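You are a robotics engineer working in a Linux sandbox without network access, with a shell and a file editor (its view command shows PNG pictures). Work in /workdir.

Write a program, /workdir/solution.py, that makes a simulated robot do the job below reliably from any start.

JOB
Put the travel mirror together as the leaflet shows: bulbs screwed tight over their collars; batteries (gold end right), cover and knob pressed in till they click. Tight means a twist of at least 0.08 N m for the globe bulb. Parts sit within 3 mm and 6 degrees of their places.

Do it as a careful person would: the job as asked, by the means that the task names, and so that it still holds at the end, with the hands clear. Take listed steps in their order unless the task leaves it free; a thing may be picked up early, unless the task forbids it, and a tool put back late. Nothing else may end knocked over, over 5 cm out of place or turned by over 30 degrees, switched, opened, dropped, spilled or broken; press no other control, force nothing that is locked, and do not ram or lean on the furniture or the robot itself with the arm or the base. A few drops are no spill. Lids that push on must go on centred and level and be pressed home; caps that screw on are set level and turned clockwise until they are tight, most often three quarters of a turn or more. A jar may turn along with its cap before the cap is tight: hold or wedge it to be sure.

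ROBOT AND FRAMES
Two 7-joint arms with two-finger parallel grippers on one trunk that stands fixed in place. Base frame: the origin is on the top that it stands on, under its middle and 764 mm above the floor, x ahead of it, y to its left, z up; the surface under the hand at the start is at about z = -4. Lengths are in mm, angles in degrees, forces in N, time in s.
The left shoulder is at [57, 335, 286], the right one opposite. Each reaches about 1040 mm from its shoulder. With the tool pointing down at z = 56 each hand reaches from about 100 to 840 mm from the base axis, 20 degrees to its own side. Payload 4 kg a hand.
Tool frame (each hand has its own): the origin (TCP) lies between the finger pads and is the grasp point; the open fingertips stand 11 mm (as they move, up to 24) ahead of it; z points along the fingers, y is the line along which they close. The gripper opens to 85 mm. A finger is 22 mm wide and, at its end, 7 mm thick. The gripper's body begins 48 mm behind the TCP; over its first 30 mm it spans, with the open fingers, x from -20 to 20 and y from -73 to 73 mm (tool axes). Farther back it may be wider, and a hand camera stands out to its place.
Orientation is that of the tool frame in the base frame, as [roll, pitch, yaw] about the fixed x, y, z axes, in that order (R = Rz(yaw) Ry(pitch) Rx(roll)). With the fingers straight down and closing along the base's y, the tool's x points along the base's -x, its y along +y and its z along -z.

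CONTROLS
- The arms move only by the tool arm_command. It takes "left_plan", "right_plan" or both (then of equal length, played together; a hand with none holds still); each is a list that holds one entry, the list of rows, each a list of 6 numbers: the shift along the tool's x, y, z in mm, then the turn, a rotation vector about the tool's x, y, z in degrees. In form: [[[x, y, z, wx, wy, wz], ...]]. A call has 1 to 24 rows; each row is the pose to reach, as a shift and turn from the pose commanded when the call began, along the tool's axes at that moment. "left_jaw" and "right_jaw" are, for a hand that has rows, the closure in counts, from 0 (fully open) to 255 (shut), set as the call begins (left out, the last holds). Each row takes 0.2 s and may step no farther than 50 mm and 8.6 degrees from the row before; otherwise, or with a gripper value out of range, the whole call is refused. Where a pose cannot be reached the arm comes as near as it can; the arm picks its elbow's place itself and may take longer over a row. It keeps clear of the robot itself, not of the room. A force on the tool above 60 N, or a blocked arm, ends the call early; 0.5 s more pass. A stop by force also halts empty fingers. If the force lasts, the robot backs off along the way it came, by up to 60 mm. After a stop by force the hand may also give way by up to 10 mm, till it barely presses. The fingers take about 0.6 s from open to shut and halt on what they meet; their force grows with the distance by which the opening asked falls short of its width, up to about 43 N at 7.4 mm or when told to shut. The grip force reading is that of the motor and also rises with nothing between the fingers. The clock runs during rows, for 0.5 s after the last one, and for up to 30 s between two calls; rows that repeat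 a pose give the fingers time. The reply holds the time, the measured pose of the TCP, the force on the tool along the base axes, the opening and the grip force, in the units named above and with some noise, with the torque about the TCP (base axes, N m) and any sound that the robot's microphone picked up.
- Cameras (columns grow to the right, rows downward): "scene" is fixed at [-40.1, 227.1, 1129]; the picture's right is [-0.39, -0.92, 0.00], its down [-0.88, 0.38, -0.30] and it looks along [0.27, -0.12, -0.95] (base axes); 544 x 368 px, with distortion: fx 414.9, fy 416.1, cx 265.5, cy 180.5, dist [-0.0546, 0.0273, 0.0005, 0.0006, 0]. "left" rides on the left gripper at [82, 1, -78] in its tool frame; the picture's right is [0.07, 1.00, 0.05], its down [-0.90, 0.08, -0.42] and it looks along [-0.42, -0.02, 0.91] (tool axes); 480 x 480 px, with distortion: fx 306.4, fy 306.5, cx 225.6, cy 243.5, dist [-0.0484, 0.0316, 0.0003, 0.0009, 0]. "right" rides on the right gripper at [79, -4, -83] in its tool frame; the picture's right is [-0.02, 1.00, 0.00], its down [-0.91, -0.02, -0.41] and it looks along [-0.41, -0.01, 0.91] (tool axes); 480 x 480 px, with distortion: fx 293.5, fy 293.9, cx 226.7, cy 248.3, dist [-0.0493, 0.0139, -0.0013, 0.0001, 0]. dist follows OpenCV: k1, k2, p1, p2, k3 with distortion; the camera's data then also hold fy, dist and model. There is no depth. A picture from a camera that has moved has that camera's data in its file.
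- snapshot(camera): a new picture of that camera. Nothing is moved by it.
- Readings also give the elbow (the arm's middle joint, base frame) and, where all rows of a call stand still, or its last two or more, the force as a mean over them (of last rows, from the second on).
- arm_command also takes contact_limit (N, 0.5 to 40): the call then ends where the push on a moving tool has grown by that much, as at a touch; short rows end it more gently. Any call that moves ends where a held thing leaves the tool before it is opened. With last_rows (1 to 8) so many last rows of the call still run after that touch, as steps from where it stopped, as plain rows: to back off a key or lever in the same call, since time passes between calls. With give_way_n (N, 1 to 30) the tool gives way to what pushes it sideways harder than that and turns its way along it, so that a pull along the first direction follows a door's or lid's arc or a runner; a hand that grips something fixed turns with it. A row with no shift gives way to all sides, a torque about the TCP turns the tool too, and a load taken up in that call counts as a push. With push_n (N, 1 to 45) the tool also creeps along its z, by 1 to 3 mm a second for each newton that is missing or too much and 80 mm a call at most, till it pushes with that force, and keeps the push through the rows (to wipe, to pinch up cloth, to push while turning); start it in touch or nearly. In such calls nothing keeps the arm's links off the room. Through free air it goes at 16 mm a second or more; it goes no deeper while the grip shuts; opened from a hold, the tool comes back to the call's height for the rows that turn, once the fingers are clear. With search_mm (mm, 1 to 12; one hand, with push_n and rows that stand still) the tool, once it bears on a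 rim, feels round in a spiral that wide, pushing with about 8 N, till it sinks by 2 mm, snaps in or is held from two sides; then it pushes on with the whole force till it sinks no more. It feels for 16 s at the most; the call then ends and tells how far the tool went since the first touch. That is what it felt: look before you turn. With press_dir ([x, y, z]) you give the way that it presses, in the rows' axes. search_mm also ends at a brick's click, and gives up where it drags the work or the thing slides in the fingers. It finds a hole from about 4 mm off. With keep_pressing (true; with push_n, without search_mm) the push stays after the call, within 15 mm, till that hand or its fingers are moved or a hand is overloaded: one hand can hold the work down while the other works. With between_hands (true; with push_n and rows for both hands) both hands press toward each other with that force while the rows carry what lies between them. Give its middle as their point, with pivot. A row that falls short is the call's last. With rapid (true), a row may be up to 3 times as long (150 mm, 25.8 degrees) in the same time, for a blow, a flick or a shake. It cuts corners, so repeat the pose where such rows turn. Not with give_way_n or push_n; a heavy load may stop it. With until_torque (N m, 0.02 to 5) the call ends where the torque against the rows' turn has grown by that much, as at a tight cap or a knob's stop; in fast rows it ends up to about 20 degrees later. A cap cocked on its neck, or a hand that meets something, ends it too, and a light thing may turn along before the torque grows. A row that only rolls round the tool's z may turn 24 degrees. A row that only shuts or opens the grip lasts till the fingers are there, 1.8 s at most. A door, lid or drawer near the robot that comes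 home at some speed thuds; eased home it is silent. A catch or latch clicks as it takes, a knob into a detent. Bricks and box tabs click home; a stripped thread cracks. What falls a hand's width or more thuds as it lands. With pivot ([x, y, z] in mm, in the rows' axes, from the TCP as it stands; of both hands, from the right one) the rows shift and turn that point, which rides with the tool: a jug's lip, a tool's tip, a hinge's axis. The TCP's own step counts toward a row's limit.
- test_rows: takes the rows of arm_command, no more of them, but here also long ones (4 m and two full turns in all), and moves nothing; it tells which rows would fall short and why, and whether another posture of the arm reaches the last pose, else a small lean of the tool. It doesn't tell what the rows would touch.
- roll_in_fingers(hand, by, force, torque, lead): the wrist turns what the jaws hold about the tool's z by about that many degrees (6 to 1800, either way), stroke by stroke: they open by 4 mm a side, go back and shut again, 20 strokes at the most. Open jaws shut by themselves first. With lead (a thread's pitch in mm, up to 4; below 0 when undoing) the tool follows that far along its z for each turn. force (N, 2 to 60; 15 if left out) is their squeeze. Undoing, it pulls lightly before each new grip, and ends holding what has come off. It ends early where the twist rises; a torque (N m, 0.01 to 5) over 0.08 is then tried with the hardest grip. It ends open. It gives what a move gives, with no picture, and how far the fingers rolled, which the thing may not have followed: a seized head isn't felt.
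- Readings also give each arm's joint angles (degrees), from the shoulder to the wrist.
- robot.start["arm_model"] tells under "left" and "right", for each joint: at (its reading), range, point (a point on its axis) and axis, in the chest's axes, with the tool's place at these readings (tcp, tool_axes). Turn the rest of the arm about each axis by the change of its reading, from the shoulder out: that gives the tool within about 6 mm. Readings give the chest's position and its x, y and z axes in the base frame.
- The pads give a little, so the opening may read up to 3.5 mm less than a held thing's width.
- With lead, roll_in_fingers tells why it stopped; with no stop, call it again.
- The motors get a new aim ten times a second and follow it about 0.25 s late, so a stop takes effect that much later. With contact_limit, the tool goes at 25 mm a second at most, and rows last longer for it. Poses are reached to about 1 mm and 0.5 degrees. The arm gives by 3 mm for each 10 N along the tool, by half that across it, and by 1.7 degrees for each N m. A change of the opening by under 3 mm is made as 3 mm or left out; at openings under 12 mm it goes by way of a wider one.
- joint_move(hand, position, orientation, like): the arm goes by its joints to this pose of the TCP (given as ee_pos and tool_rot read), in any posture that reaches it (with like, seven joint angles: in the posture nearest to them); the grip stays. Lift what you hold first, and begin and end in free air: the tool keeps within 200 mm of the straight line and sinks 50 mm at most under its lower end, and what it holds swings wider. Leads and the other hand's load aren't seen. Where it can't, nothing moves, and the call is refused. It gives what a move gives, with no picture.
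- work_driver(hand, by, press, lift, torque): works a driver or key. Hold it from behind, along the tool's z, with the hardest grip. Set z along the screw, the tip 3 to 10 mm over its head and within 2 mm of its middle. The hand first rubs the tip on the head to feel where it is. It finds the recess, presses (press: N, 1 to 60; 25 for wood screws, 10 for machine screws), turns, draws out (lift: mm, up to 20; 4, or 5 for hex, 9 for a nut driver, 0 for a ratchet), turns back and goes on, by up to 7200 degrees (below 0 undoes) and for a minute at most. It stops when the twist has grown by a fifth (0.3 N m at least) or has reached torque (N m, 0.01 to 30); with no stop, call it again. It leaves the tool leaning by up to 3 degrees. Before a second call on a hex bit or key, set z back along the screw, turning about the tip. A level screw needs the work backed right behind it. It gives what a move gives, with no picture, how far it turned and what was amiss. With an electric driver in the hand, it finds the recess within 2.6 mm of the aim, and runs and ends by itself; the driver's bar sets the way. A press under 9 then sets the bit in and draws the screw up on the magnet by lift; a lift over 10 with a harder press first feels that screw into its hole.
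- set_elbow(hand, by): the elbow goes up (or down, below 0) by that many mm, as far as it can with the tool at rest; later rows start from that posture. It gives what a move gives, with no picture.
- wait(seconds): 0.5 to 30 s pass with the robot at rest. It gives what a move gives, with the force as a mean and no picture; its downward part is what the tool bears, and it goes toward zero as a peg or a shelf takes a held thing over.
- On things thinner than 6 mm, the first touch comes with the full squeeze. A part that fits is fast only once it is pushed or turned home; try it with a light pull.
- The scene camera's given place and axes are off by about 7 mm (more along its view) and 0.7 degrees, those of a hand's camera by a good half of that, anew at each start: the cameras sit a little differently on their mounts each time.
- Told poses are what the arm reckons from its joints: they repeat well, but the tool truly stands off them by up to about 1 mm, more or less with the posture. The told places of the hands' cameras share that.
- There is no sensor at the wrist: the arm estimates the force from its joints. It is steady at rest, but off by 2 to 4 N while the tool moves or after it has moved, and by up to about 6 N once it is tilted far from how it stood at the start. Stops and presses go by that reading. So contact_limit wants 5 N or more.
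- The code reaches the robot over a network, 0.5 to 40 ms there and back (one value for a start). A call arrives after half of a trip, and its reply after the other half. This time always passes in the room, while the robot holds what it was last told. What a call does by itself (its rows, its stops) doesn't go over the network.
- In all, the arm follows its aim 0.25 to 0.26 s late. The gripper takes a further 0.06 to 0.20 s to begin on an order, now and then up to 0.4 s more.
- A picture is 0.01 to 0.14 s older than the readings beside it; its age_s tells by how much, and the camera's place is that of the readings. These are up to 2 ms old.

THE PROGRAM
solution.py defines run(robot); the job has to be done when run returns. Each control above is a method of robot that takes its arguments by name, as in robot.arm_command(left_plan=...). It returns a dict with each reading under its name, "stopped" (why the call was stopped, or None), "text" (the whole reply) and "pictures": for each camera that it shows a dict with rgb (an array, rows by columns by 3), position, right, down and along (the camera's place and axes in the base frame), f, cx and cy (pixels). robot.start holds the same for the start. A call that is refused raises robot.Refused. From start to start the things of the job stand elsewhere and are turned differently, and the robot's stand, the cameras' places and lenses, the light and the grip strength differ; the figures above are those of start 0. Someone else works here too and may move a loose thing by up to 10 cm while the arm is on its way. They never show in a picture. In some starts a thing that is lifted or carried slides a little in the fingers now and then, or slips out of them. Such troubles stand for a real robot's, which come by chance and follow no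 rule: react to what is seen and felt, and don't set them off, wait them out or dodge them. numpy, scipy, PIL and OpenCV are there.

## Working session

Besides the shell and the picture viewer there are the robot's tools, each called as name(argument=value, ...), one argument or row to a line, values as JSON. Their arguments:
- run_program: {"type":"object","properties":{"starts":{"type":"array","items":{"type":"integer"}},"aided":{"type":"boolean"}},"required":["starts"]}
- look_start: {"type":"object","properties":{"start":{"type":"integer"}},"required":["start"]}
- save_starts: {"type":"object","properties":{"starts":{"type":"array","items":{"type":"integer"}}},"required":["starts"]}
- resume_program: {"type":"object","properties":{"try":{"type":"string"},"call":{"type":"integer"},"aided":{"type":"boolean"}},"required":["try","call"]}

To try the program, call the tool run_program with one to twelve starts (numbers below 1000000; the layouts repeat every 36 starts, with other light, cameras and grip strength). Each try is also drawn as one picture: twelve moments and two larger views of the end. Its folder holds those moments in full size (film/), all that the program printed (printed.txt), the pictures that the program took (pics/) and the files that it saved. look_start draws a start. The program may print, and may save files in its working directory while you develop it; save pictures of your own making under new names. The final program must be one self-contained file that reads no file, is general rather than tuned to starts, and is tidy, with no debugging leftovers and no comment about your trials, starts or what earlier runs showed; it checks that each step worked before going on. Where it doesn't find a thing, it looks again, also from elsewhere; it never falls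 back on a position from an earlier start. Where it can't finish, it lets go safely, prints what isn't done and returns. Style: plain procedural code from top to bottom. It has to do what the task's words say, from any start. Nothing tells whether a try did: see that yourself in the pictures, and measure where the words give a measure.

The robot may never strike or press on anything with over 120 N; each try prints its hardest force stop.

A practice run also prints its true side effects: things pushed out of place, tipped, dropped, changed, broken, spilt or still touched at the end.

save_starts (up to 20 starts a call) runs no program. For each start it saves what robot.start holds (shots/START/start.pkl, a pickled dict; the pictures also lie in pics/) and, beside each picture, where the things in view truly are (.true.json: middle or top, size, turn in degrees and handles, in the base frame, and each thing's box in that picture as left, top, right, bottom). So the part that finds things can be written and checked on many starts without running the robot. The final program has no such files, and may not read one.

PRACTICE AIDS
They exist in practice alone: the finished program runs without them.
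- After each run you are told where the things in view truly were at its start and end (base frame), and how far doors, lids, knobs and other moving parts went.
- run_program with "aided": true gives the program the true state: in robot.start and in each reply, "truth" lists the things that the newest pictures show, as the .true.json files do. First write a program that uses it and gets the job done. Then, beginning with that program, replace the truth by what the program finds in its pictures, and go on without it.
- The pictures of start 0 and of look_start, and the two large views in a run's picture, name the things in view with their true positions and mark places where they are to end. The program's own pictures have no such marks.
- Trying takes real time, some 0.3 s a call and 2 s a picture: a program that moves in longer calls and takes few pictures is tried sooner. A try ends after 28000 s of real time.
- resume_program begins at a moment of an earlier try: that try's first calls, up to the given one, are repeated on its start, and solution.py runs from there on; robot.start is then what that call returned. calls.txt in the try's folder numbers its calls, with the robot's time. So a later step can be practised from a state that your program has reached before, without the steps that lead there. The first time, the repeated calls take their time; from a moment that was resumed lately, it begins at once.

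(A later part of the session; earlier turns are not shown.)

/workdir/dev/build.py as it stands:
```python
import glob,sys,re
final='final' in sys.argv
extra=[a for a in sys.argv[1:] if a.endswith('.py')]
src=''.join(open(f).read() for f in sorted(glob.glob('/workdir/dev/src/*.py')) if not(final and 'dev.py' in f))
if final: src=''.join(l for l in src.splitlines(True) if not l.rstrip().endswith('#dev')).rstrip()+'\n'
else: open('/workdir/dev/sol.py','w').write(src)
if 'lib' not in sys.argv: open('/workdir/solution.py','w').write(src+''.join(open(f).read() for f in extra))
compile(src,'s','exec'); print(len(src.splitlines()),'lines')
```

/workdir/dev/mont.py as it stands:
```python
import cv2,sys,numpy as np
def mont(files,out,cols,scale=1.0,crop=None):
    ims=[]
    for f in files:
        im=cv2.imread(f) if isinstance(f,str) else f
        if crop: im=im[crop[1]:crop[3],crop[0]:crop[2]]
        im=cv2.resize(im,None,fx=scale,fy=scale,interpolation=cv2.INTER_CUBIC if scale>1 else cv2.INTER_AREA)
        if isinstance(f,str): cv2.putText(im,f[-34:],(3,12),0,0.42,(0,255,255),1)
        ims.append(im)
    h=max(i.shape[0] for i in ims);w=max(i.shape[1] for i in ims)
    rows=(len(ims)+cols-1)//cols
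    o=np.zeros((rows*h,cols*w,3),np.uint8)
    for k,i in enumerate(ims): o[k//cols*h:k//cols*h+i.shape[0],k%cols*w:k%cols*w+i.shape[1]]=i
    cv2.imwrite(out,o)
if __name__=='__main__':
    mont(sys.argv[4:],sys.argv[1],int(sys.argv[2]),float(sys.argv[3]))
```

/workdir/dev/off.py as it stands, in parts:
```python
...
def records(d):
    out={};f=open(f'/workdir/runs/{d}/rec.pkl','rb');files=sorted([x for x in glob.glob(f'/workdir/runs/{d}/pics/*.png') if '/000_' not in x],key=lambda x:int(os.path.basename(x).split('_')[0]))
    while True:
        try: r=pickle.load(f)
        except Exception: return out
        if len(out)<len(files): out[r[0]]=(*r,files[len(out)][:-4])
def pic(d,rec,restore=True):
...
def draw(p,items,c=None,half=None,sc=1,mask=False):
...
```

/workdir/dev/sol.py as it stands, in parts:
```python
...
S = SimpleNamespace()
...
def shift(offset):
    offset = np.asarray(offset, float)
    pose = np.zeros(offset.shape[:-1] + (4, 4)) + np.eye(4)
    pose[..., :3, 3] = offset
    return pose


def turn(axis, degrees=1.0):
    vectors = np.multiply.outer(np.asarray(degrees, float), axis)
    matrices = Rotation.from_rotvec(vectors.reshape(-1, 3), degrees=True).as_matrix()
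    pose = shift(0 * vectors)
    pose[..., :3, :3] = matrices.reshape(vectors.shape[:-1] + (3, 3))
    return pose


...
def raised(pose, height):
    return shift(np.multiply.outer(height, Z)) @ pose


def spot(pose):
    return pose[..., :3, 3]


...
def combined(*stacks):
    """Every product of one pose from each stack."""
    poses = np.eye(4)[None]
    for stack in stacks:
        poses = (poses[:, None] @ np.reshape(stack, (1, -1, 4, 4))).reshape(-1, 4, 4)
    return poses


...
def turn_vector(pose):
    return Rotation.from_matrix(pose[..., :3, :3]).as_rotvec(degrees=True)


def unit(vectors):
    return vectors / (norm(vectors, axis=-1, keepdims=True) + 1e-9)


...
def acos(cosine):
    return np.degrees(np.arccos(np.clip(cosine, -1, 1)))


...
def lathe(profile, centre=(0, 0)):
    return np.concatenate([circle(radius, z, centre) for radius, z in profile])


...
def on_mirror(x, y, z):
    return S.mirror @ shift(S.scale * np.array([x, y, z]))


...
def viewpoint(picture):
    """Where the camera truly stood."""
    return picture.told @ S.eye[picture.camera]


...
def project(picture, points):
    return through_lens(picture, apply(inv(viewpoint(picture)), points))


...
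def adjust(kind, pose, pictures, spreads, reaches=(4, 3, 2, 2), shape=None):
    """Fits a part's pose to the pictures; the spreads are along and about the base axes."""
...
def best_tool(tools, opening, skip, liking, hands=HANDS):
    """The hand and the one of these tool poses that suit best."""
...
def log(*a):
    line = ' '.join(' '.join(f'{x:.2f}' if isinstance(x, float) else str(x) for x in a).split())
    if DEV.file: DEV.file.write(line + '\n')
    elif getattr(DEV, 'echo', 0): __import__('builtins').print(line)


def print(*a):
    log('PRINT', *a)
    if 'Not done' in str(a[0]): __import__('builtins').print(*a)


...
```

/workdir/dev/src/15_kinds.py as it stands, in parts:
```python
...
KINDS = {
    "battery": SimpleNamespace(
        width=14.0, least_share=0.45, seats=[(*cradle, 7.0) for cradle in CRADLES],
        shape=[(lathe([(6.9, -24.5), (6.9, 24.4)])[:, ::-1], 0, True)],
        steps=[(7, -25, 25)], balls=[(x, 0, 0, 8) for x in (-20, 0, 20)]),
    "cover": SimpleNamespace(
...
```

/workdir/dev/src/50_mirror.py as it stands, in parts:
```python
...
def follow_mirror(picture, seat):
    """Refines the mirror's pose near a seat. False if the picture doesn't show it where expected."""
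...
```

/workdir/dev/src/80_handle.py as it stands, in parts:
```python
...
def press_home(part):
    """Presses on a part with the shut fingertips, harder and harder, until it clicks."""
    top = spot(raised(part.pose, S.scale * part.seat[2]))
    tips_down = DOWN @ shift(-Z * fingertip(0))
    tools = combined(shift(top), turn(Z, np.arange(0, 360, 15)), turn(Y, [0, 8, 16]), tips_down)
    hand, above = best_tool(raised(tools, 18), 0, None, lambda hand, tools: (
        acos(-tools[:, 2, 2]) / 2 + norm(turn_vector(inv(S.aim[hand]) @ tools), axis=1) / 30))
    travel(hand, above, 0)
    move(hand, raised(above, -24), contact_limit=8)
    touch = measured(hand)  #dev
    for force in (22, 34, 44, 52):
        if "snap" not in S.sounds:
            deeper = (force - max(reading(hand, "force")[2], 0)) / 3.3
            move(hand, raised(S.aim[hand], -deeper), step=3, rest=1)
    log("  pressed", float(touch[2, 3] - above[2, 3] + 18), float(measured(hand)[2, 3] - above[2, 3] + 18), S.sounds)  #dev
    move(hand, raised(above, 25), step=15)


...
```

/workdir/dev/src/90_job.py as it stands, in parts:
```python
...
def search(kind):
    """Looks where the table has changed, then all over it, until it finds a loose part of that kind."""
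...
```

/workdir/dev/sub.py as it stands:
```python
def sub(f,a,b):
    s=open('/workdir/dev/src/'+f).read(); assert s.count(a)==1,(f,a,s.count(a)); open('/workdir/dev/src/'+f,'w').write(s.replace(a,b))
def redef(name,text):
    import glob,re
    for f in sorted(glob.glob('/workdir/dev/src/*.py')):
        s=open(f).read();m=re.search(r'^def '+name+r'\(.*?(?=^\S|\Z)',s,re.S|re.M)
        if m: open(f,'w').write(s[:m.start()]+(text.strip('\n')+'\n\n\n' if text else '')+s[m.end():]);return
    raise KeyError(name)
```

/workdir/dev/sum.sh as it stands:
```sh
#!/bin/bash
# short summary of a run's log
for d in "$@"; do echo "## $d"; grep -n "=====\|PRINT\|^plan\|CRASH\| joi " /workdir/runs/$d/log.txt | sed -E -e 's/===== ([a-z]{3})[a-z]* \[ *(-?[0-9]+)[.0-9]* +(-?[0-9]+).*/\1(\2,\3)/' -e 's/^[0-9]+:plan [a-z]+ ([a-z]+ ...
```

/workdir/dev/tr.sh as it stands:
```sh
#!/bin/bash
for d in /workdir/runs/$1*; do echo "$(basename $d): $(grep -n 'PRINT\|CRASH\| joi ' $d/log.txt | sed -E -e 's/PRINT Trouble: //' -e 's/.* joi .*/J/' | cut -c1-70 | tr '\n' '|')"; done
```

```bash
cd /workdir; dev/tr.sh 027; dev/sum.sh 027_start233 027_start235 026_start222; cat > dev/last.py <<'EOF'
import sys,glob,os,cv2,numpy as np
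ims=[]
for d in sorted(glob.glob(f'/workdir/runs/{sys.argv[1]}*')):
    f=max(glob.glob(d+'/pics/*.png'),key=lambda x:int(os.path.basename(x).split('_')[0]))
    im=cv2.resize(cv2.imread(f)[:400,20:440],(378,360),interpolation=cv2.INTER_AREA);cv2.putText(im,d.split('start')[1],(4,18),0,.6,(0,0,255),2);ims.append(im)
while len(ims)%4: ims.append(0*ims[0])
cv2.imwrite('/workdir/v/a.png',np.vstack([np.hstack(ims[i:i+4]) for i in range(0,len(ims),4)]))
EOF
python3 dev/last.py 027
```

```text
027_start217: 157:the battery is no longer where it was|977:the bulb is not where it was seen|
027_start220: J|
027_start227: 350:the collar is no longer where it was|
027_start228: 
027_start229: 
027_start230: 
027_start232: 
027_start233: 322:the knob is no longer where it was|359:the knob did not click|401:the knob did not click|440:the knob did not click|482:the knob did not click|524:the knob did not click|566:the knob did not click|
027_start234: 
027_start235: 328:the knob is no longer where it was|839:the bulb is not where it was seen|
027_start236: 
027_start237: 
## 027_start233
102:bat(350,-527) seat-rc5l0 140:bat(361,-476) seat-rc6l0 173:bat(369,-333) seat-rc11l0 220:bat(427,-542) spot-rc15l17 243:bat(377,-436) seat-rc9l0 273:cov(259,174) seat-rc5l0 309:kno(454,-374) seat-rc8l12 322:<<the knob is no longer where it was>> 323:kno(422,-451) seat-rc8l12 359:<<the knob did not click>> 362:kno(234,-233) seat-rc11l20 401:<<the knob did not click>> 404:kno(235,-234) seat-rc11l20 440:<<the knob did not click>> 443:kno(235,-234) seat-rc11l20 482:<<the knob did not click>> 485:kno(235,-234) seat-rc11l20 524:<<the knob did not click>> 527:kno(235,-234) seat-rc11l20 566:<<the knob did not click>> 569:===== search knob 579:kno(235,-236) seat-lc9l0 618:col(117,-423) spot-rc13l40 646:col(218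,-454) seat-rc8l12 675:col(39,-225) seat-lc11l12 709:col(222,-390) seat-lc8l12 739:col(291,-330) seat-lc5l0 765:col(287,-395) seat-lc7l12 796:col(412,-352) seat-rc3l0 825:bul(402,109) seat-rc1l0 886:bul(406,182) seat-rc1l0 950:bul(460,48) spot-rc17l0 975:bul(410,-353) tray-lc3l30 1004:bul(407,180) seat-lc1l0 1068:bul(450,228) spot-lc12l15 1094:bul(430,333) tray-rc3l52 1124:bul(478,176) seat-rc1l0 1185:bul(348,257) spot-lc14l0 1215:bul(402,336) tray-rc10l15 1244:bul(478,176) seat-rc1l0 1306:bul(527,177) spot-rc17l12 1331:bul(430,334) tray-rc6l30 1357:bul(331,115) seat-rc2l0 
## 027_start235
115:bat(308,-383) spot-lc70l12 148:bat(433,-258) seat-lc9l0 178:bat(345,-169) seat-lc6l0 215:bat(340,-215) seat-lc6l0 250:bat(349,-121) seat-lc11l12 283:cov(255,390) seat-lc10l12 315:kno(430,-162) seat-lc4l0 328:<<the knob is no longer where it was>> 329:kno(456,-78) seat-lc4l0 358:col(82,-48) seat-lc9l12 387:col(257,-241) seat-lc4l0 413:col(193,-234) seat-lc5l0 441:col(262,-178) seat-lc4l0 467:col(197,-171) seat-lc4l0 493:col(265,-341) seat-lc10l20 521:bul(375,270) spot-rc22l12 552:bul(294,272) tray-rc17l12 580:bul(464,310) seat-lc1l0 647:bul(324,326) seat-lc2l0 708:bul(413,-171) tray-lc5l30 735:bul(402,388) seat-lc2l0 799:bul(524,400) spot-lc12l30 826:bul(414,-171) 839:<<the bulb is not where it was seen>> 840:bul(363,451) spot-lc13l15 870:bul(404,467) tray-rc9l42 901:bul(471,380) seat-lc1l0 972:bul(405,-255) tray-rc7l15 1005:bul(331,396) seat-lc2l0 1070:bul(433,-155) tray-lc10l15 1095:bul(471,380) seat-lc1l0 
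## 026_start222
96:bat(379,-401) seat-rc12l12 134:bat(334,-218) seat-rc6l0 167:bat(329,-312) seat-lc6l0 207:bat(336,-171) seat-lc6l0 244:cov(217,331) seat-rc12l6 277:kno(419,-209) seat-rc3l0 312:col(190,-228) seat-lc6l0 342:col(257,-166) seat-lc4l0 371:col(250,-295) seat-lc5l0 404:col(254,-233) seat-lc5l0 430:col(76,-238) seat-lc11l20 462:===== search collar 537:col(193,-369) seat-rc12l18 568:bul(325,215) spot-lc22l0 599:bul(397,205) spot-lc17l0 626:bul(497,225) spot-lc40l42 655:bul(426,-334) tray-rc5l30 688:bul(365,337) seat-lc1l0 773:bul(623,308) spot-lc13l15 809:bul(479,418) tray-lc6l15 841:bul(293,338) tray-lc6l42 866:bul(433,331) tray-lc7l15 890:bul(291,336) seat-lc5l6 960:bul(425,-333) tray-rc5l30 990:bul(364,334) seat-rc5l6 1048:bul(321,-187) 1057:<<the bulb is not where it was seen>> 1058:bul(405,-218) tray-rc7l30 1085:bul(364,335) seat-rc5l6 1143:bul(401,383) spot-lc17l12 1179:bul(404,-219) tray-rc6l30 1212:bul(364,335) seat-lc5l0 1293:bul(295,-218) tray-lc6l15 1320:bul(291,337) seat-lc5l6 
```

View /workdir/v/a.png

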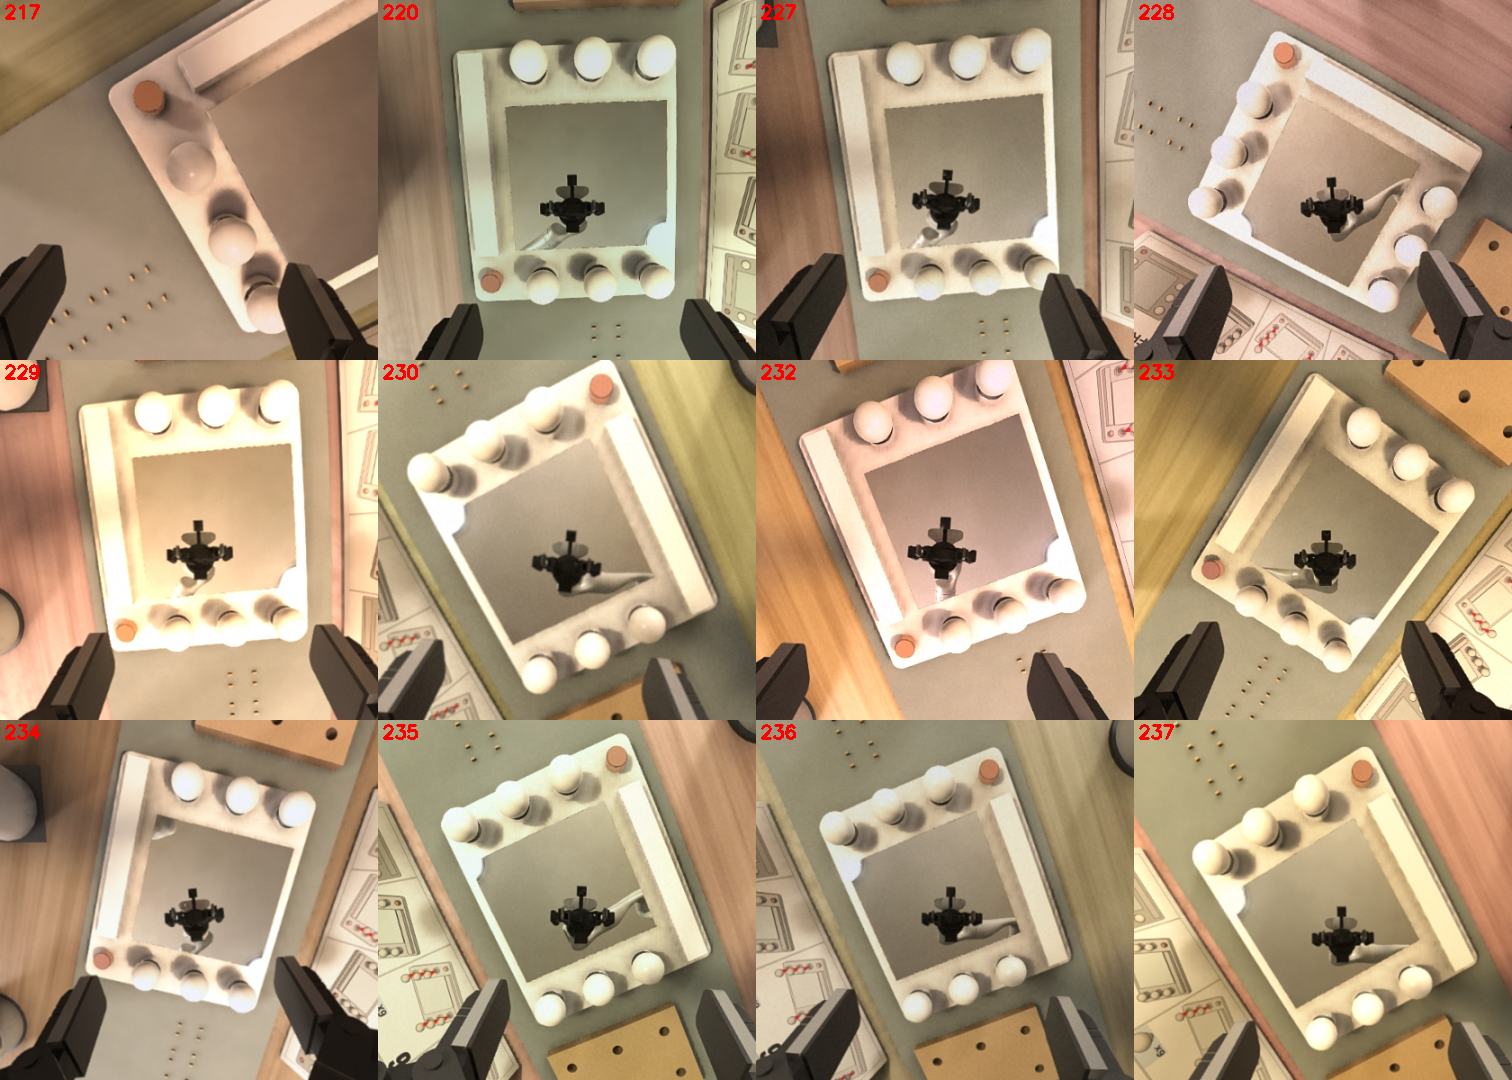

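```bash
cd /workdir; sed -n '323,401p;579,617p' runs/027_start233/log.txt | grep -v '^parts\|snapshot' | sed -E 's/ j \[[^]]*\]//; s/stopped in row.*/STOP/' | cut -c1-170
```

```text
===== knob [ 422.89 -451.45 13.42] -> [ 128. -106. 8.3]
#251 t375 arm r plan=11,jaw=0 p [415.1, -442.7, 141.7] F [-1 -2 0] Tz 0.06 op 85.3/0
measured knob [ 422.8 -451.66 15.04] 0.00 [0.83]
plan knob seat right cost 8.11 lean 12.00 w 23.85 [ 233.8 -234. 36.67]
#254 t378 arm r plan=7,jaw=117 p [427.6, -452.9, 79.8] F [-2 -2 0] Tz -0.05 op 46.4/0
last look [0.09 0.27 0. ] 0.00 [0.81 0.8 ]
#256 t381 arm r plan=2,cont=9,jaw=153 p [427.5, -452.3, 35.2] F [-2 -2 0] Tz 0.00 op 34.3/0
#257 t382 arm r plan=2,jaw=255 p [427.6, -452.4, 35.3] F [-2 -2 1] Tz 0.00 op 24.3/36
#258 t383 arm r plan=1,cont=12 p [427.1, -452.5, 55.1] F [-1 -2 -1] Tz 0.00 op 24.3/37
#260 t386 arm r plan=13 p [238.3, -230.7, 111.6] F [-1 -2 0] Tz -0.03 op 24.3/37
in hand [-0.49 0. 20.82] moved [0.41 0.02 0.11] [ 0. -1.95 -0. ] 1.02 1
follow [-1.1 0.33 -0.09 -0.31 0.36] [0.91]
follow [ 0.18 -0.02 0.04 0.1 0.15] [1.]
#262 t387 arm r plan=3 p [238.3, -229.8, 82.1] F [-1 -2 -1] Tz 0.04 op 24.3/36
#263 t389 arm r plan=1,cont=9 p [238.7, -230.0, 67.3] F [ 0 -3 0] Tz -0.10 op 23.5/37 STOP
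over place [ 1.32 0.22 10.21]
#264 t396 arm r plan=2,push=9,sear=4,pres=[0.2, -0.0, 1.0] p [239.1, -231.1, 56.3] F [ 1 -4 2] Tz 0.03 op 23.5/37 STOP
#265 t397 arm r plan=1 p [239.1, -231.1, 56.6] F [ 2 -4 -1] Tz 0.02 op 23.5/38
over place [ 1.57 -0.83 -0.48]
#266 t398 arm r plan=4,cont=18 p [239.2, -231.1, 56.1] F [-1 -2 4] Tz 0.05 op 23.5/37 STOP
over place [ 1.59 -0.8 -0.97]
#267 t399 arm r plan=1 p [239.0, -231.0, 56.1] F [ 1 -4 6] Tz 0.06 op 23.5/37
#268 t401 arm r plan=2,jaw=158 p [238.9, -231.1, 56.1] F [-1 -1 1] Tz 0.03 op 32.7/0
#269 t402 arm r plan=3 p [238.1, -230.8, 105.0] F [-2 -2 0] Tz 0.05 op 32.7/0
#271 t404 arm r plan=4,jaw=255 p [235.8, -230.9, 85.4] F [ 0 -2 0] Tz 0.00 op 0.0/30
#272 t405 arm r plan=1,cont=8 p [236.7, -229.0, 70.7] F [ 0 -2 4] Tz 0.12 op 0.0/27 STOP
#273 t406 arm r plan=3 p [236.9, -228.9, 69.7] F [-2 0 20] Tz 0.04 op 0.0/27
#274 t407 arm r plan=3 p [236.8, -228.9, 69.6] F [-2 -1 32] Tz 0.06 op 0.0/27
#275 t408 arm r plan=3 p [236.6, -228.8, 69.3] F [-3 -2 42] Tz 0.08 op 0.0/27
#276 t409 arm r plan=2 p [236.6, -228.8, 69.2] F [-3 -2 52] Tz 0.03 op 0.0/27
pressed 2.41 0.91
#277 t411 arm r plan=4 p [235.0, -231.5, 110.7] F [-2 -2 0] Tz 0.00 op 0.0/29
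PRINT Trouble: the knob did not click
#278 t412 arm r plan=2,jaw=228 p [235.0, -231.5, 110.6] F [-1 -2 0] Tz -0.02 op 10.0/0
#279 t413 arm r plan=3 p [235.0, -231.9, 160.7] F [-1 -3 -1] Tz -0.07 op 10.0/0
===== knob [ 234.17 -233.1 36.62] -> [ 128. -106. 8.3]
#281 t416 arm r plan=6,jaw=0 p [241.4, -196.7, 160.4] F [-1 -1 0] Tz 0.08 op 85.3/0
#284 t420 arm r plan=13,jaw=0 p [276.4, -280.8, 152.0] F [ 0 -1 0] Tz -0.06 op 85.3/0
free fit 0.07 3.54 [0.94 0.81] flat [0.74 0.73]
measured knob [ 234.51 -235.13 36.03] 0.00 [0.74 0.73]
plan knob seat right cost 11.32 lean 20.00 w 23.85 [ 234.17 -233.1 36.62]
#287 t424 arm r plan=12,jaw=117 p [241.2, -231.4, 102.5] F [-1 -3 -1] Tz -0.11 op 46.4/0
last look [ 0.01 -0.23 0. ] 0.00 [0.78 0.74 0.49]
#289 t427 arm r plan=2,cont=9,jaw=153 p [241.7, -231.8, 57.0] F [ 0 -2 0] Tz 0.02 op 34.3/0
#290 t428 arm r plan=2,jaw=255 p [241.6, -231.7, 57.2] F [-2 -1 0] Tz -0.04 op 24.3/37
#291 t430 arm r plan=1,cont=12 p [241.4, -231.9, 77.1] F [-1 -1 0] Tz -0.05 op 24.3/37
#293 t431 arm r plan=5 p [240.1, -228.0, 113.1] F [-1 -2 0] Tz 0.02 op 24.3/37
in hand [-0.24 0. 22.62] moved [-0.28 0.05 -0.31] [ 0. -2.26 -0. ] 1.08 1
follow [ 0.99 1.38 -0.12 0.07 0.36] [0.89]
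follow [ 0.18 -0.01 0.05 0.06 0.19] [1.]
#295 t432 arm r plan=3 p [242.0, -229.7, 83.3] F [0 0 0] Tz -0.02 op 24.3/37
#296 t434 arm r plan=1,cont=9 p [242.2, -229.5, 67.0] F [-1 -3 1] Tz -0.03 op 24.3/37 STOP
over place [ 0.6 -0.5 9.69]
#297 t440 arm r plan=2,push=9,sear=4,pres=[0.3, 0.0, 0.9] p [239.7, -230.8, 57.2] F [-1 -1 1] Tz 0.07 op 24.3/37 STOP
#298 t440 arm r plan=1 p [239.7, -230.8, 57.2] F [-1 -1 0] Tz 0.08 op 24.3/37
over place [-2.06 -1.72 -0.08]
#299 t442 arm r plan=4,cont=18 p [240.6, -230.1, 55.9] F [-1 -2 1] Tz 0.05 op 24.3/36 STOP
over place [-1.16 -1.02 -1.38]
#300 t443 arm r plan=1 p [240.2, -230.3, 56.1] F [ 0 -2 1] Tz 0.04 op 24.3/37
#301 t444 arm r plan=2,jaw=155 p [240.2, -230.3, 56.1] F [-1 -2 0] Tz 0.00 op 33.5/0
#302 t445 arm r plan=3 p [240.2, -230.4, 105.8] F [-2 -3 -1] Tz 0.03 op 33.5/0
#304 t448 arm r plan=5,jaw=255 p [237.6, -232.0, 86.3] F [-1 -2 0] Tz 0.11 op 0.0/30
#305 t450 arm r plan=1,cont=8 p [238.7, -230.2, 70.8] F [ 1 -2 3] Tz 0.00 op 0.0/27 STOP
#306 t451 arm r plan=3 p [239.1, -230.2, 70.1] F [ 0 -2 16] Tz -0.08 op 0.0/27
#307 t452 arm r plan=3 p [239.0, -230.3, 69.9] F [-1 -3 32] Tz -0.04 op 0.0/28
#308 t453 arm r plan=3 p [238.9, -230.3, 69.7] F [-2 -4 45] Tz -0.01 op 0.0/27
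#309 t454 arm r plan=2 p [238.8, -230.3, 69.6] F [-2 -4 52] Tz 0.01 op 0.0/27
pressed 2.59 1.39
#310 t455 arm r plan=4 p [237.1, -233.6, 110.7] F [-1 -2 -1] Tz -0.06 op 0.0/30
PRINT Trouble: the knob did not click
===== knob [ 235.61 -236.78 35.85] -> [ 128. -106. 8.3]
#453 t648 arm l plan=11,jaw=0 p [214.7, -177.9, 157.5] F [ 0 -1 -1] Tz 0.12 op 85.3/0
#456 t652 arm l plan=12,jaw=0 p [200.8, -178.3, 156.0] F [0 1 0] Tz 0.21 op 85.3/0
free fit -0.09 4.39 [0.9 0.75] flat [0.82 0.73]
measured knob [ 235.24 -236.32 36.03] 0.00 [0.82 0.73]
plan knob seat left cost 9.22 lean 0.00 w 23.85 [ 235.48 -234.33 36.49]
#459 t655 arm l plan=10,jaw=117 p [235.5, -235.7, 100.2] F [0 0 0] Tz 0.32 op 46.4/0
last look [-0.29 0.87 0. ] 0.00 [0.5 0.61 0.58]
#461 t657 arm l plan=2,cont=9,jaw=153 p [235.1, -234.8, 54.4] F [ 1 -2 0] Tz 0.36 op 34.3/0
#462 t659 arm l plan=2,jaw=255 p [235.2, -235.1, 55.5] F [ 1 -2 2] Tz 0.29 op 23.5/37
#463 t660 arm l plan=1,cont=12 p [235.1, -235.2, 75.2] F [ 0 -1 0] Tz 0.19 op 23.5/37
#465 t663 arm l plan=14 p [235.5, -234.1, 111.6] F [-1 0 0] Tz 0.23 op 23.5/37
in hand [ 0.07 -0. 19.47] moved [ 0.16 0.05 -0.79] [-0. -1.96 0. ] 1.01 1
follow [ 0.65 -0.02 -0.04 -0.17 0.32] [0.95]
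follow [ 0.16 -0.02 -0.03 0.06 0.2 ] [1.]
#467 t665 arm l plan=3 p [235.6, -234.6, 81.1] F [-1 -1 0] Tz 0.34 op 23.5/37
#468 t667 arm l plan=1,cont=9 p [235.5, -235.3, 55.6] F [-1 -1 1] Tz 0.40 op 23.5/37 STOP
over place [ 0.27 -0.06 0.51]
#469 t668 arm l plan=4,cont=18 p [235.6, -235.8, 55.3] F [-2 2 13] Tz 0.39 op 23.5/37
over place [ 0.42 -0.6 0.21]
#470 t669 arm l plan=2 p [235.4, -235.2, 55.6] F [-1 -2 0] Tz 0.39 op 23.5/37
#471 t670 arm l plan=2,jaw=158 p [235.2, -234.8, 55.3] F [-1 -1 0] Tz 0.34 op 32.7/0
#472 t671 arm l plan=3 p [235.9, -235.3, 105.0] F [0 0 0] Tz 0.32 op 32.7/0
#474 t673 arm l plan=4,jaw=255 p [235.2, -234.8, 85.4] F [-1 0 0] Tz 0.37 op 0.0/30
#475 t674 arm l plan=1,cont=8 p [235.9, -235.8, 70.1] F [-1 -1 2] Tz 0.21 op 0.0/27 STOP
#476 t676 arm l plan=4 p [236.0, -236.0, 69.9] F [-2 1 10] Tz 0.20 op 0.0/27
#477 t677 arm l plan=4 p [235.9, -236.3, 69.7] F [-3 6 22] Tz 0.20 op 0.0/27
#478 t678 arm l plan=4 p [236.0, -235.8, 68.6] F [-5 10 32] Tz 0.35 op 0.0/26 heard: snap
pressed 1.78 0.28 snap
#479 t680 arm l plan=5 p [234.7, -234.2, 111.8] F [ 0 0 -1] Tz 0.08 op 0.0/30
follow [ 0.25 -0.1 0. 0.03 0.35] [0.91]
follow [ 0.14 -0.03 -0.02 0.04 0.22] [1.]
in seat knob [0.04 0.5 0.14] [0.81]
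```

```bash
cd /workdir; export OMP_NUM_THREADS=1; cat > dev/t71.py <<'EOF'
from off import *
d='027_start233';R=records(d);ims=[]
ns=[n for n in R if 260<n<485 and R[n][1]!='scene']
for n in ns:
    p=pic(d,R[n]);seat=KINDS['knob'].seats[0];m0=spot(on_mirror(*seat))
    ok=follow_mirror(p,seat);ok=follow_mirror(p,seat);pl=on_mirror(*seat)
    if S.held is None:
        pose,sh=adjust('knob',pl,[p],[2,2,.02,.01,.01,.01],(9,6,3,2))
        print(n,p.camera[0],'seat',spot(pl).round(1),'knob-seat',spot(pose-pl)[:2].round(1),sh,'sight',unit(spot(pl-viewpoint(p))).round(1))
    else: print(n,p.camera[0],'seat',spot(pl).round(1),'held')
    if n in (261,282,285,294,454,457,466,480): ims.append(draw(p,[(KINDS['knob'].shape,pl) if S.held is None else ([(lathe([(3,-8.3),(3,2.7)]),0,True)],pl)],project(p,spot(pl)[None])[0],45,4))
cv2.imwrite('v/a.png',np.vstack([np.hstack(ims[:4]),np.hstack(ims[4:])]))
EOF
python3 dev/t71.py; grep -n "^plan knob\|over place\|pressed" runs/027_start233/log.txt | awk -F: '$1>323 && $1<618' | cut -d: -f2 | tr '\n' ' ' | sed 's/plan/\nplan/g; s/over place//g'
```

```text
261 r seat [ 234.2 -233.1   36.6] held
282 r seat [ 235.3 -234.3   36.2] knob-seat [-0.2 -1.3] [0.87] sight [-0.4 -0.4 -0.8]
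285 r seat [ 234.5 -234.9   35.9] knob-seat [-0.7  0.4] [0.81] sight [-0.6  0.5 -0.6]
288 r seat [ 235.2 -234.    37.2] knob-seat [-0.3 -1.2] [0.71] sight [-0.6 -0.3 -0.7]
294 r seat [ 235.5 -234.4   36.5] held
315 r seat [ 235.4 -234.3   36.5] knob-seat [-0.3 -1.1] [0.82] sight [-0.4 -0.4 -0.8]
318 r seat [ 234.9 -234.8   35.9] knob-seat [-1.1  0.5] [0.77] sight [-0.6  0.5 -0.6]
321 r seat [ 235.5 -234.    36.8] knob-seat [-0.2 -0.8] [0.74] sight [-0.6 -0.3 -0.7]
327 r seat [ 235.3 -234.3   36.6] held
346 r seat [ 235.4 -234.2   36.2] knob-seat [-0.2 -1.3] [0.79] sight [-0.4 -0.4 -0.8]
349 r seat [ 234.7 -234.7   36. ] knob-seat [-1.2  0.3] [0.82] sight [-0.6  0.5 -0.6]
352 r seat [ 235.6 -234.2   37.1] knob-seat [-0.5 -1. ] [0.58] sight [-0.6 -0.3 -0.7]
358 r seat [ 235.3 -234.2   36.5] held
379 r seat [ 235.3 -234.3   36.3] knob-seat [-0.1 -1.4] [0.82] sight [-0.4 -0.4 -0.8]
382 r seat [ 234.8 -234.8   36. ] knob-seat [-1.1  0.4] [0.79] sight [-0.6  0.5 -0.6]
385 r seat [ 235.4 -234.1   37.1] knob-seat [-0.2 -0.9] [0.72] sight [-0.6 -0.3 -0.7]
391 r seat [ 235.5 -234.2   36.5] held
412 r seat [ 235.5 -234.2   36.4] knob-seat [-0.2 -1.1] [0.82] sight [-0.4 -0.4 -0.8]
415 r seat [ 234.6 -234.8   35.9] knob-seat [-1.   0.6] [0.77] sight [-0.6  0.5 -0.6]
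418 r seat [ 235.4 -234.    37.1] knob-seat [-0.3 -0.8] [0.7] sight [-0.6 -0.3 -0.7]
424 r seat [ 235.5 -234.3   36.5] held
451 l seat [ 235.3 -235.3   35.7] knob-seat [ 0.2 -1.4] [0.88] sight [ 0.1 -0.1 -1. ]
454 l seat [ 235.  -235.    36.3] knob-seat [ 0.1 -1.4] [0.84] sight [-0.2 -0.2 -1. ]
457 l seat [ 235.7 -235.1   35.5] knob-seat [-0.2 -0.5] [0.71] sight [ 0.3 -0.  -1. ]
460 l seat [ 235.1 -234.7   36. ] knob-seat [-0.6 -0.4] [0.82] sight [-0.3  0.3 -0.9]
466 l seat [ 235.4 -235.2   36.4] held
480 l seat [ 235.2 -235.5   36.4] knob-seat [ 0.5 -0.1] [0.77] sight [-0.3 -0.3 -0.9]

plan knob seat right cost 8.11 lean 12.00 w 23.85 [ 233.8 -234. 36.67]  [ 1.32 0.22 10.21]  [ 1.57 -0.83 -0.48]  [ 1.59 -0.8 -0.97] pressed 2.41 0.91 
plan knob seat right cost 11.32 lean 20.00 w 23.85 [ 234.17 -233.1 36.62]  [ 0.6 -0.5 9.69]  [-2.06 -1.72 -0.08]  [-1.16 -1.02 -1.38] pressed 2.59 1.39 
plan knob seat right cost 11.27 lean 20.00 w 23.85 [ 235.46 -234.37 36.54]  [-0.84 -1.06 -0.18]  [-1.14 -0.76 -2.38] pressed 2.56 1.16 
plan knob seat right cost 11.29 lean 20.00 w 23.85 [ 235.34 -234.31 36.57]  [-0.04 -0.01 9.67]  [-1.41 -1.19 -0.89]  [-1.39 -1.17 -0.95] pressed 2.02 1.22 
plan knob seat right cost 11.26 lean 20.00 w 23.85 [ 235.34 -234.2 36.51]  [-0.15 0.12 9.76]  [-1.04 -1.5 -0.91]  [-0.84 -1.3 -1.11] pressed 2.51 1.31 
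plan knob seat right cost 11.27 lean 20.00 w 23.85 [ 235.51 -234.19 36.52]  [0.69 0.93 9.84]  [-1.04 -0.95 -1.3 ]  [-0.92 -0.97 -1.76] pressed 2.54 1.24 
plan knob seat left cost 9.22 lean 0.00 w 23.85 [ 235.48 -234.33 36.49]  [ 0.27 -0.06 0.51]  [ 0.42 -0.6 0.21] pressed 1.78 0.28 snap 
```

View /workdir/v/a.png

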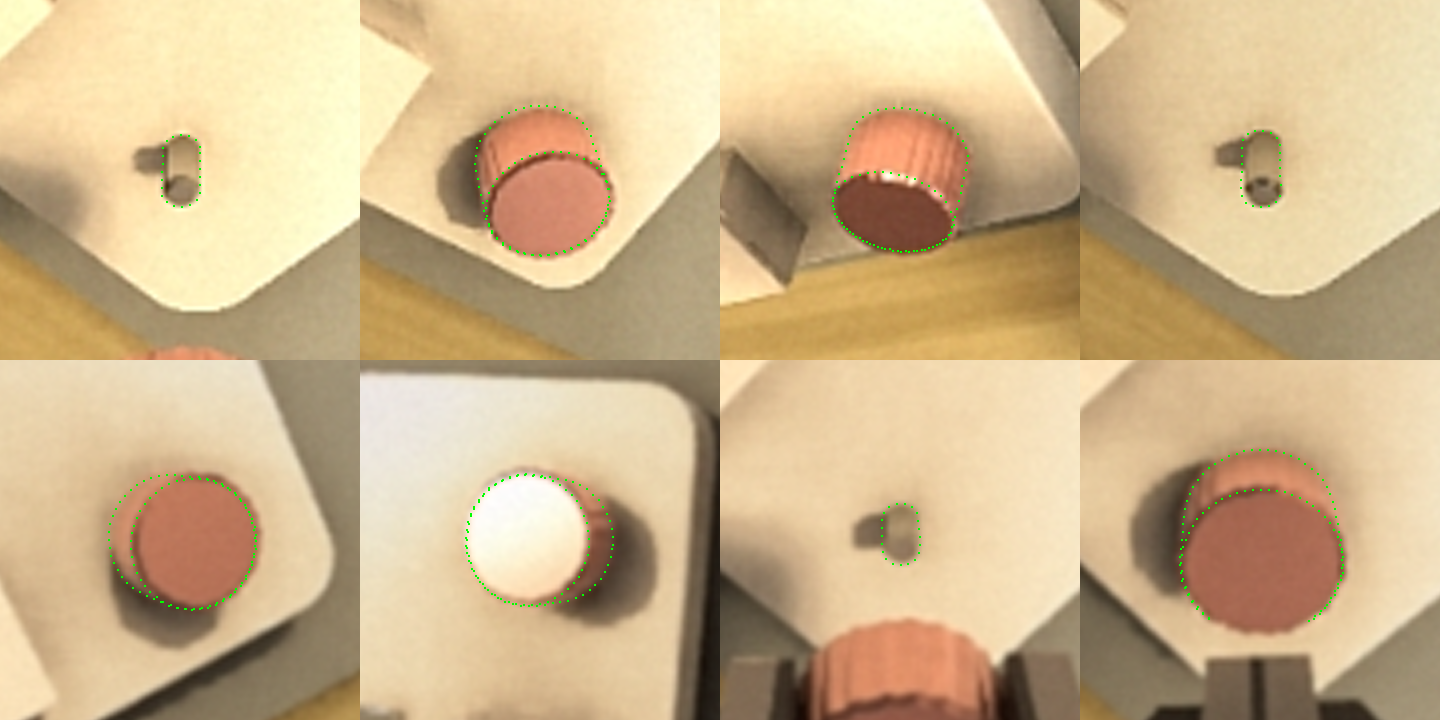

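```bash
cd /workdir; python3 - <<'EOF'
import re,glob,numpy as np,collections
C=collections.defaultdict(list)
for f in sorted(glob.glob('runs/02[1-9]*/log.txt')):
    L=open(f).read().split('\n')
    for i,l in enumerate(L):
        m=re.match(r'plan (\w+) seat .*\[(.*)\]',l)
        if m: kind=m[1];seat=np.array(m[2].split(),float)
        if l.startswith('pressed'):
            p=np.array(re.search(r' p \[(.*?)\]',L[i-1])[1].split(','),float);F=int(re.search(r'F \[(.*?)\]',L[i-1])[1].split()[-1])
            n=0
            while 'cont=8' not in L[i-1-n]: n+=1
            C[kind,'lean' if np.linalg.norm((p-seat)[:2])>2.8 else 'straight'].append(f"{n}{'' if 'snap' in l else 'X'}")
for k in sorted(C): print(k,collections.Counter(C[k]))
EOF
```

```text
('battery', 'lean') Counter({'0': 1})
('battery', 'straight') Counter({'2': 30, '0': 30, '1': 30})
('cover', 'straight') Counter({'2': 16, '3': 6, '4X': 3, '0': 1})
('knob', 'lean') Counter({'4X': 6})
('knob', 'straight') Counter({'2': 25, '3': 11})
```

```bash
cd /workdir/dev; cat > /tmp/e.py <<'EOF'
from sub import *
sub('80_handle.py','''    tools = combined(shift(top), turn(Z, np.arange(0, 360, 15)), turn(Y, [0, 8, 16]), tips_down)
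    hand, above = best_tool(raised(tools, 18), 0, None, lambda hand, tools: (
        acos(-tools[:, 2, 2]) / 2 + norm(turn_vector(inv(S.aim[hand]) @ tools), axis=1) / 30))
''','''    leans = turn(Y, [0, 8, 16]) @ shift(np.outer([0, -10, -10], X))  # the tips' lower edge on the middle
    tools = combined(shift(top), turn(Z, np.arange(0, 360, 15)), leans, tips_down)
    hand, above = best_tool(raised(tools, 18), 0, None, lambda hand, tools: (
        acos(-tools[:, 2, 2]) * (1 + part.failures) + norm(turn_vector(inv(S.aim[hand]) @ tools), axis=1) / 30))
''')
EOF
PYTHONPATH=. python3 /tmp/e.py; cd ..; python3 dev/build.py; grep -n "cover did not" runs/02*/log.txt
```

```text
2071 lines
runs/021_start14/log.txt:289:PRINT Trouble: the cover did not click
runs/021_start14/log.txt:328:PRINT Trouble: the cover did not click
runs/025_start27/log.txt:258:PRINT Trouble: the cover did not click
```

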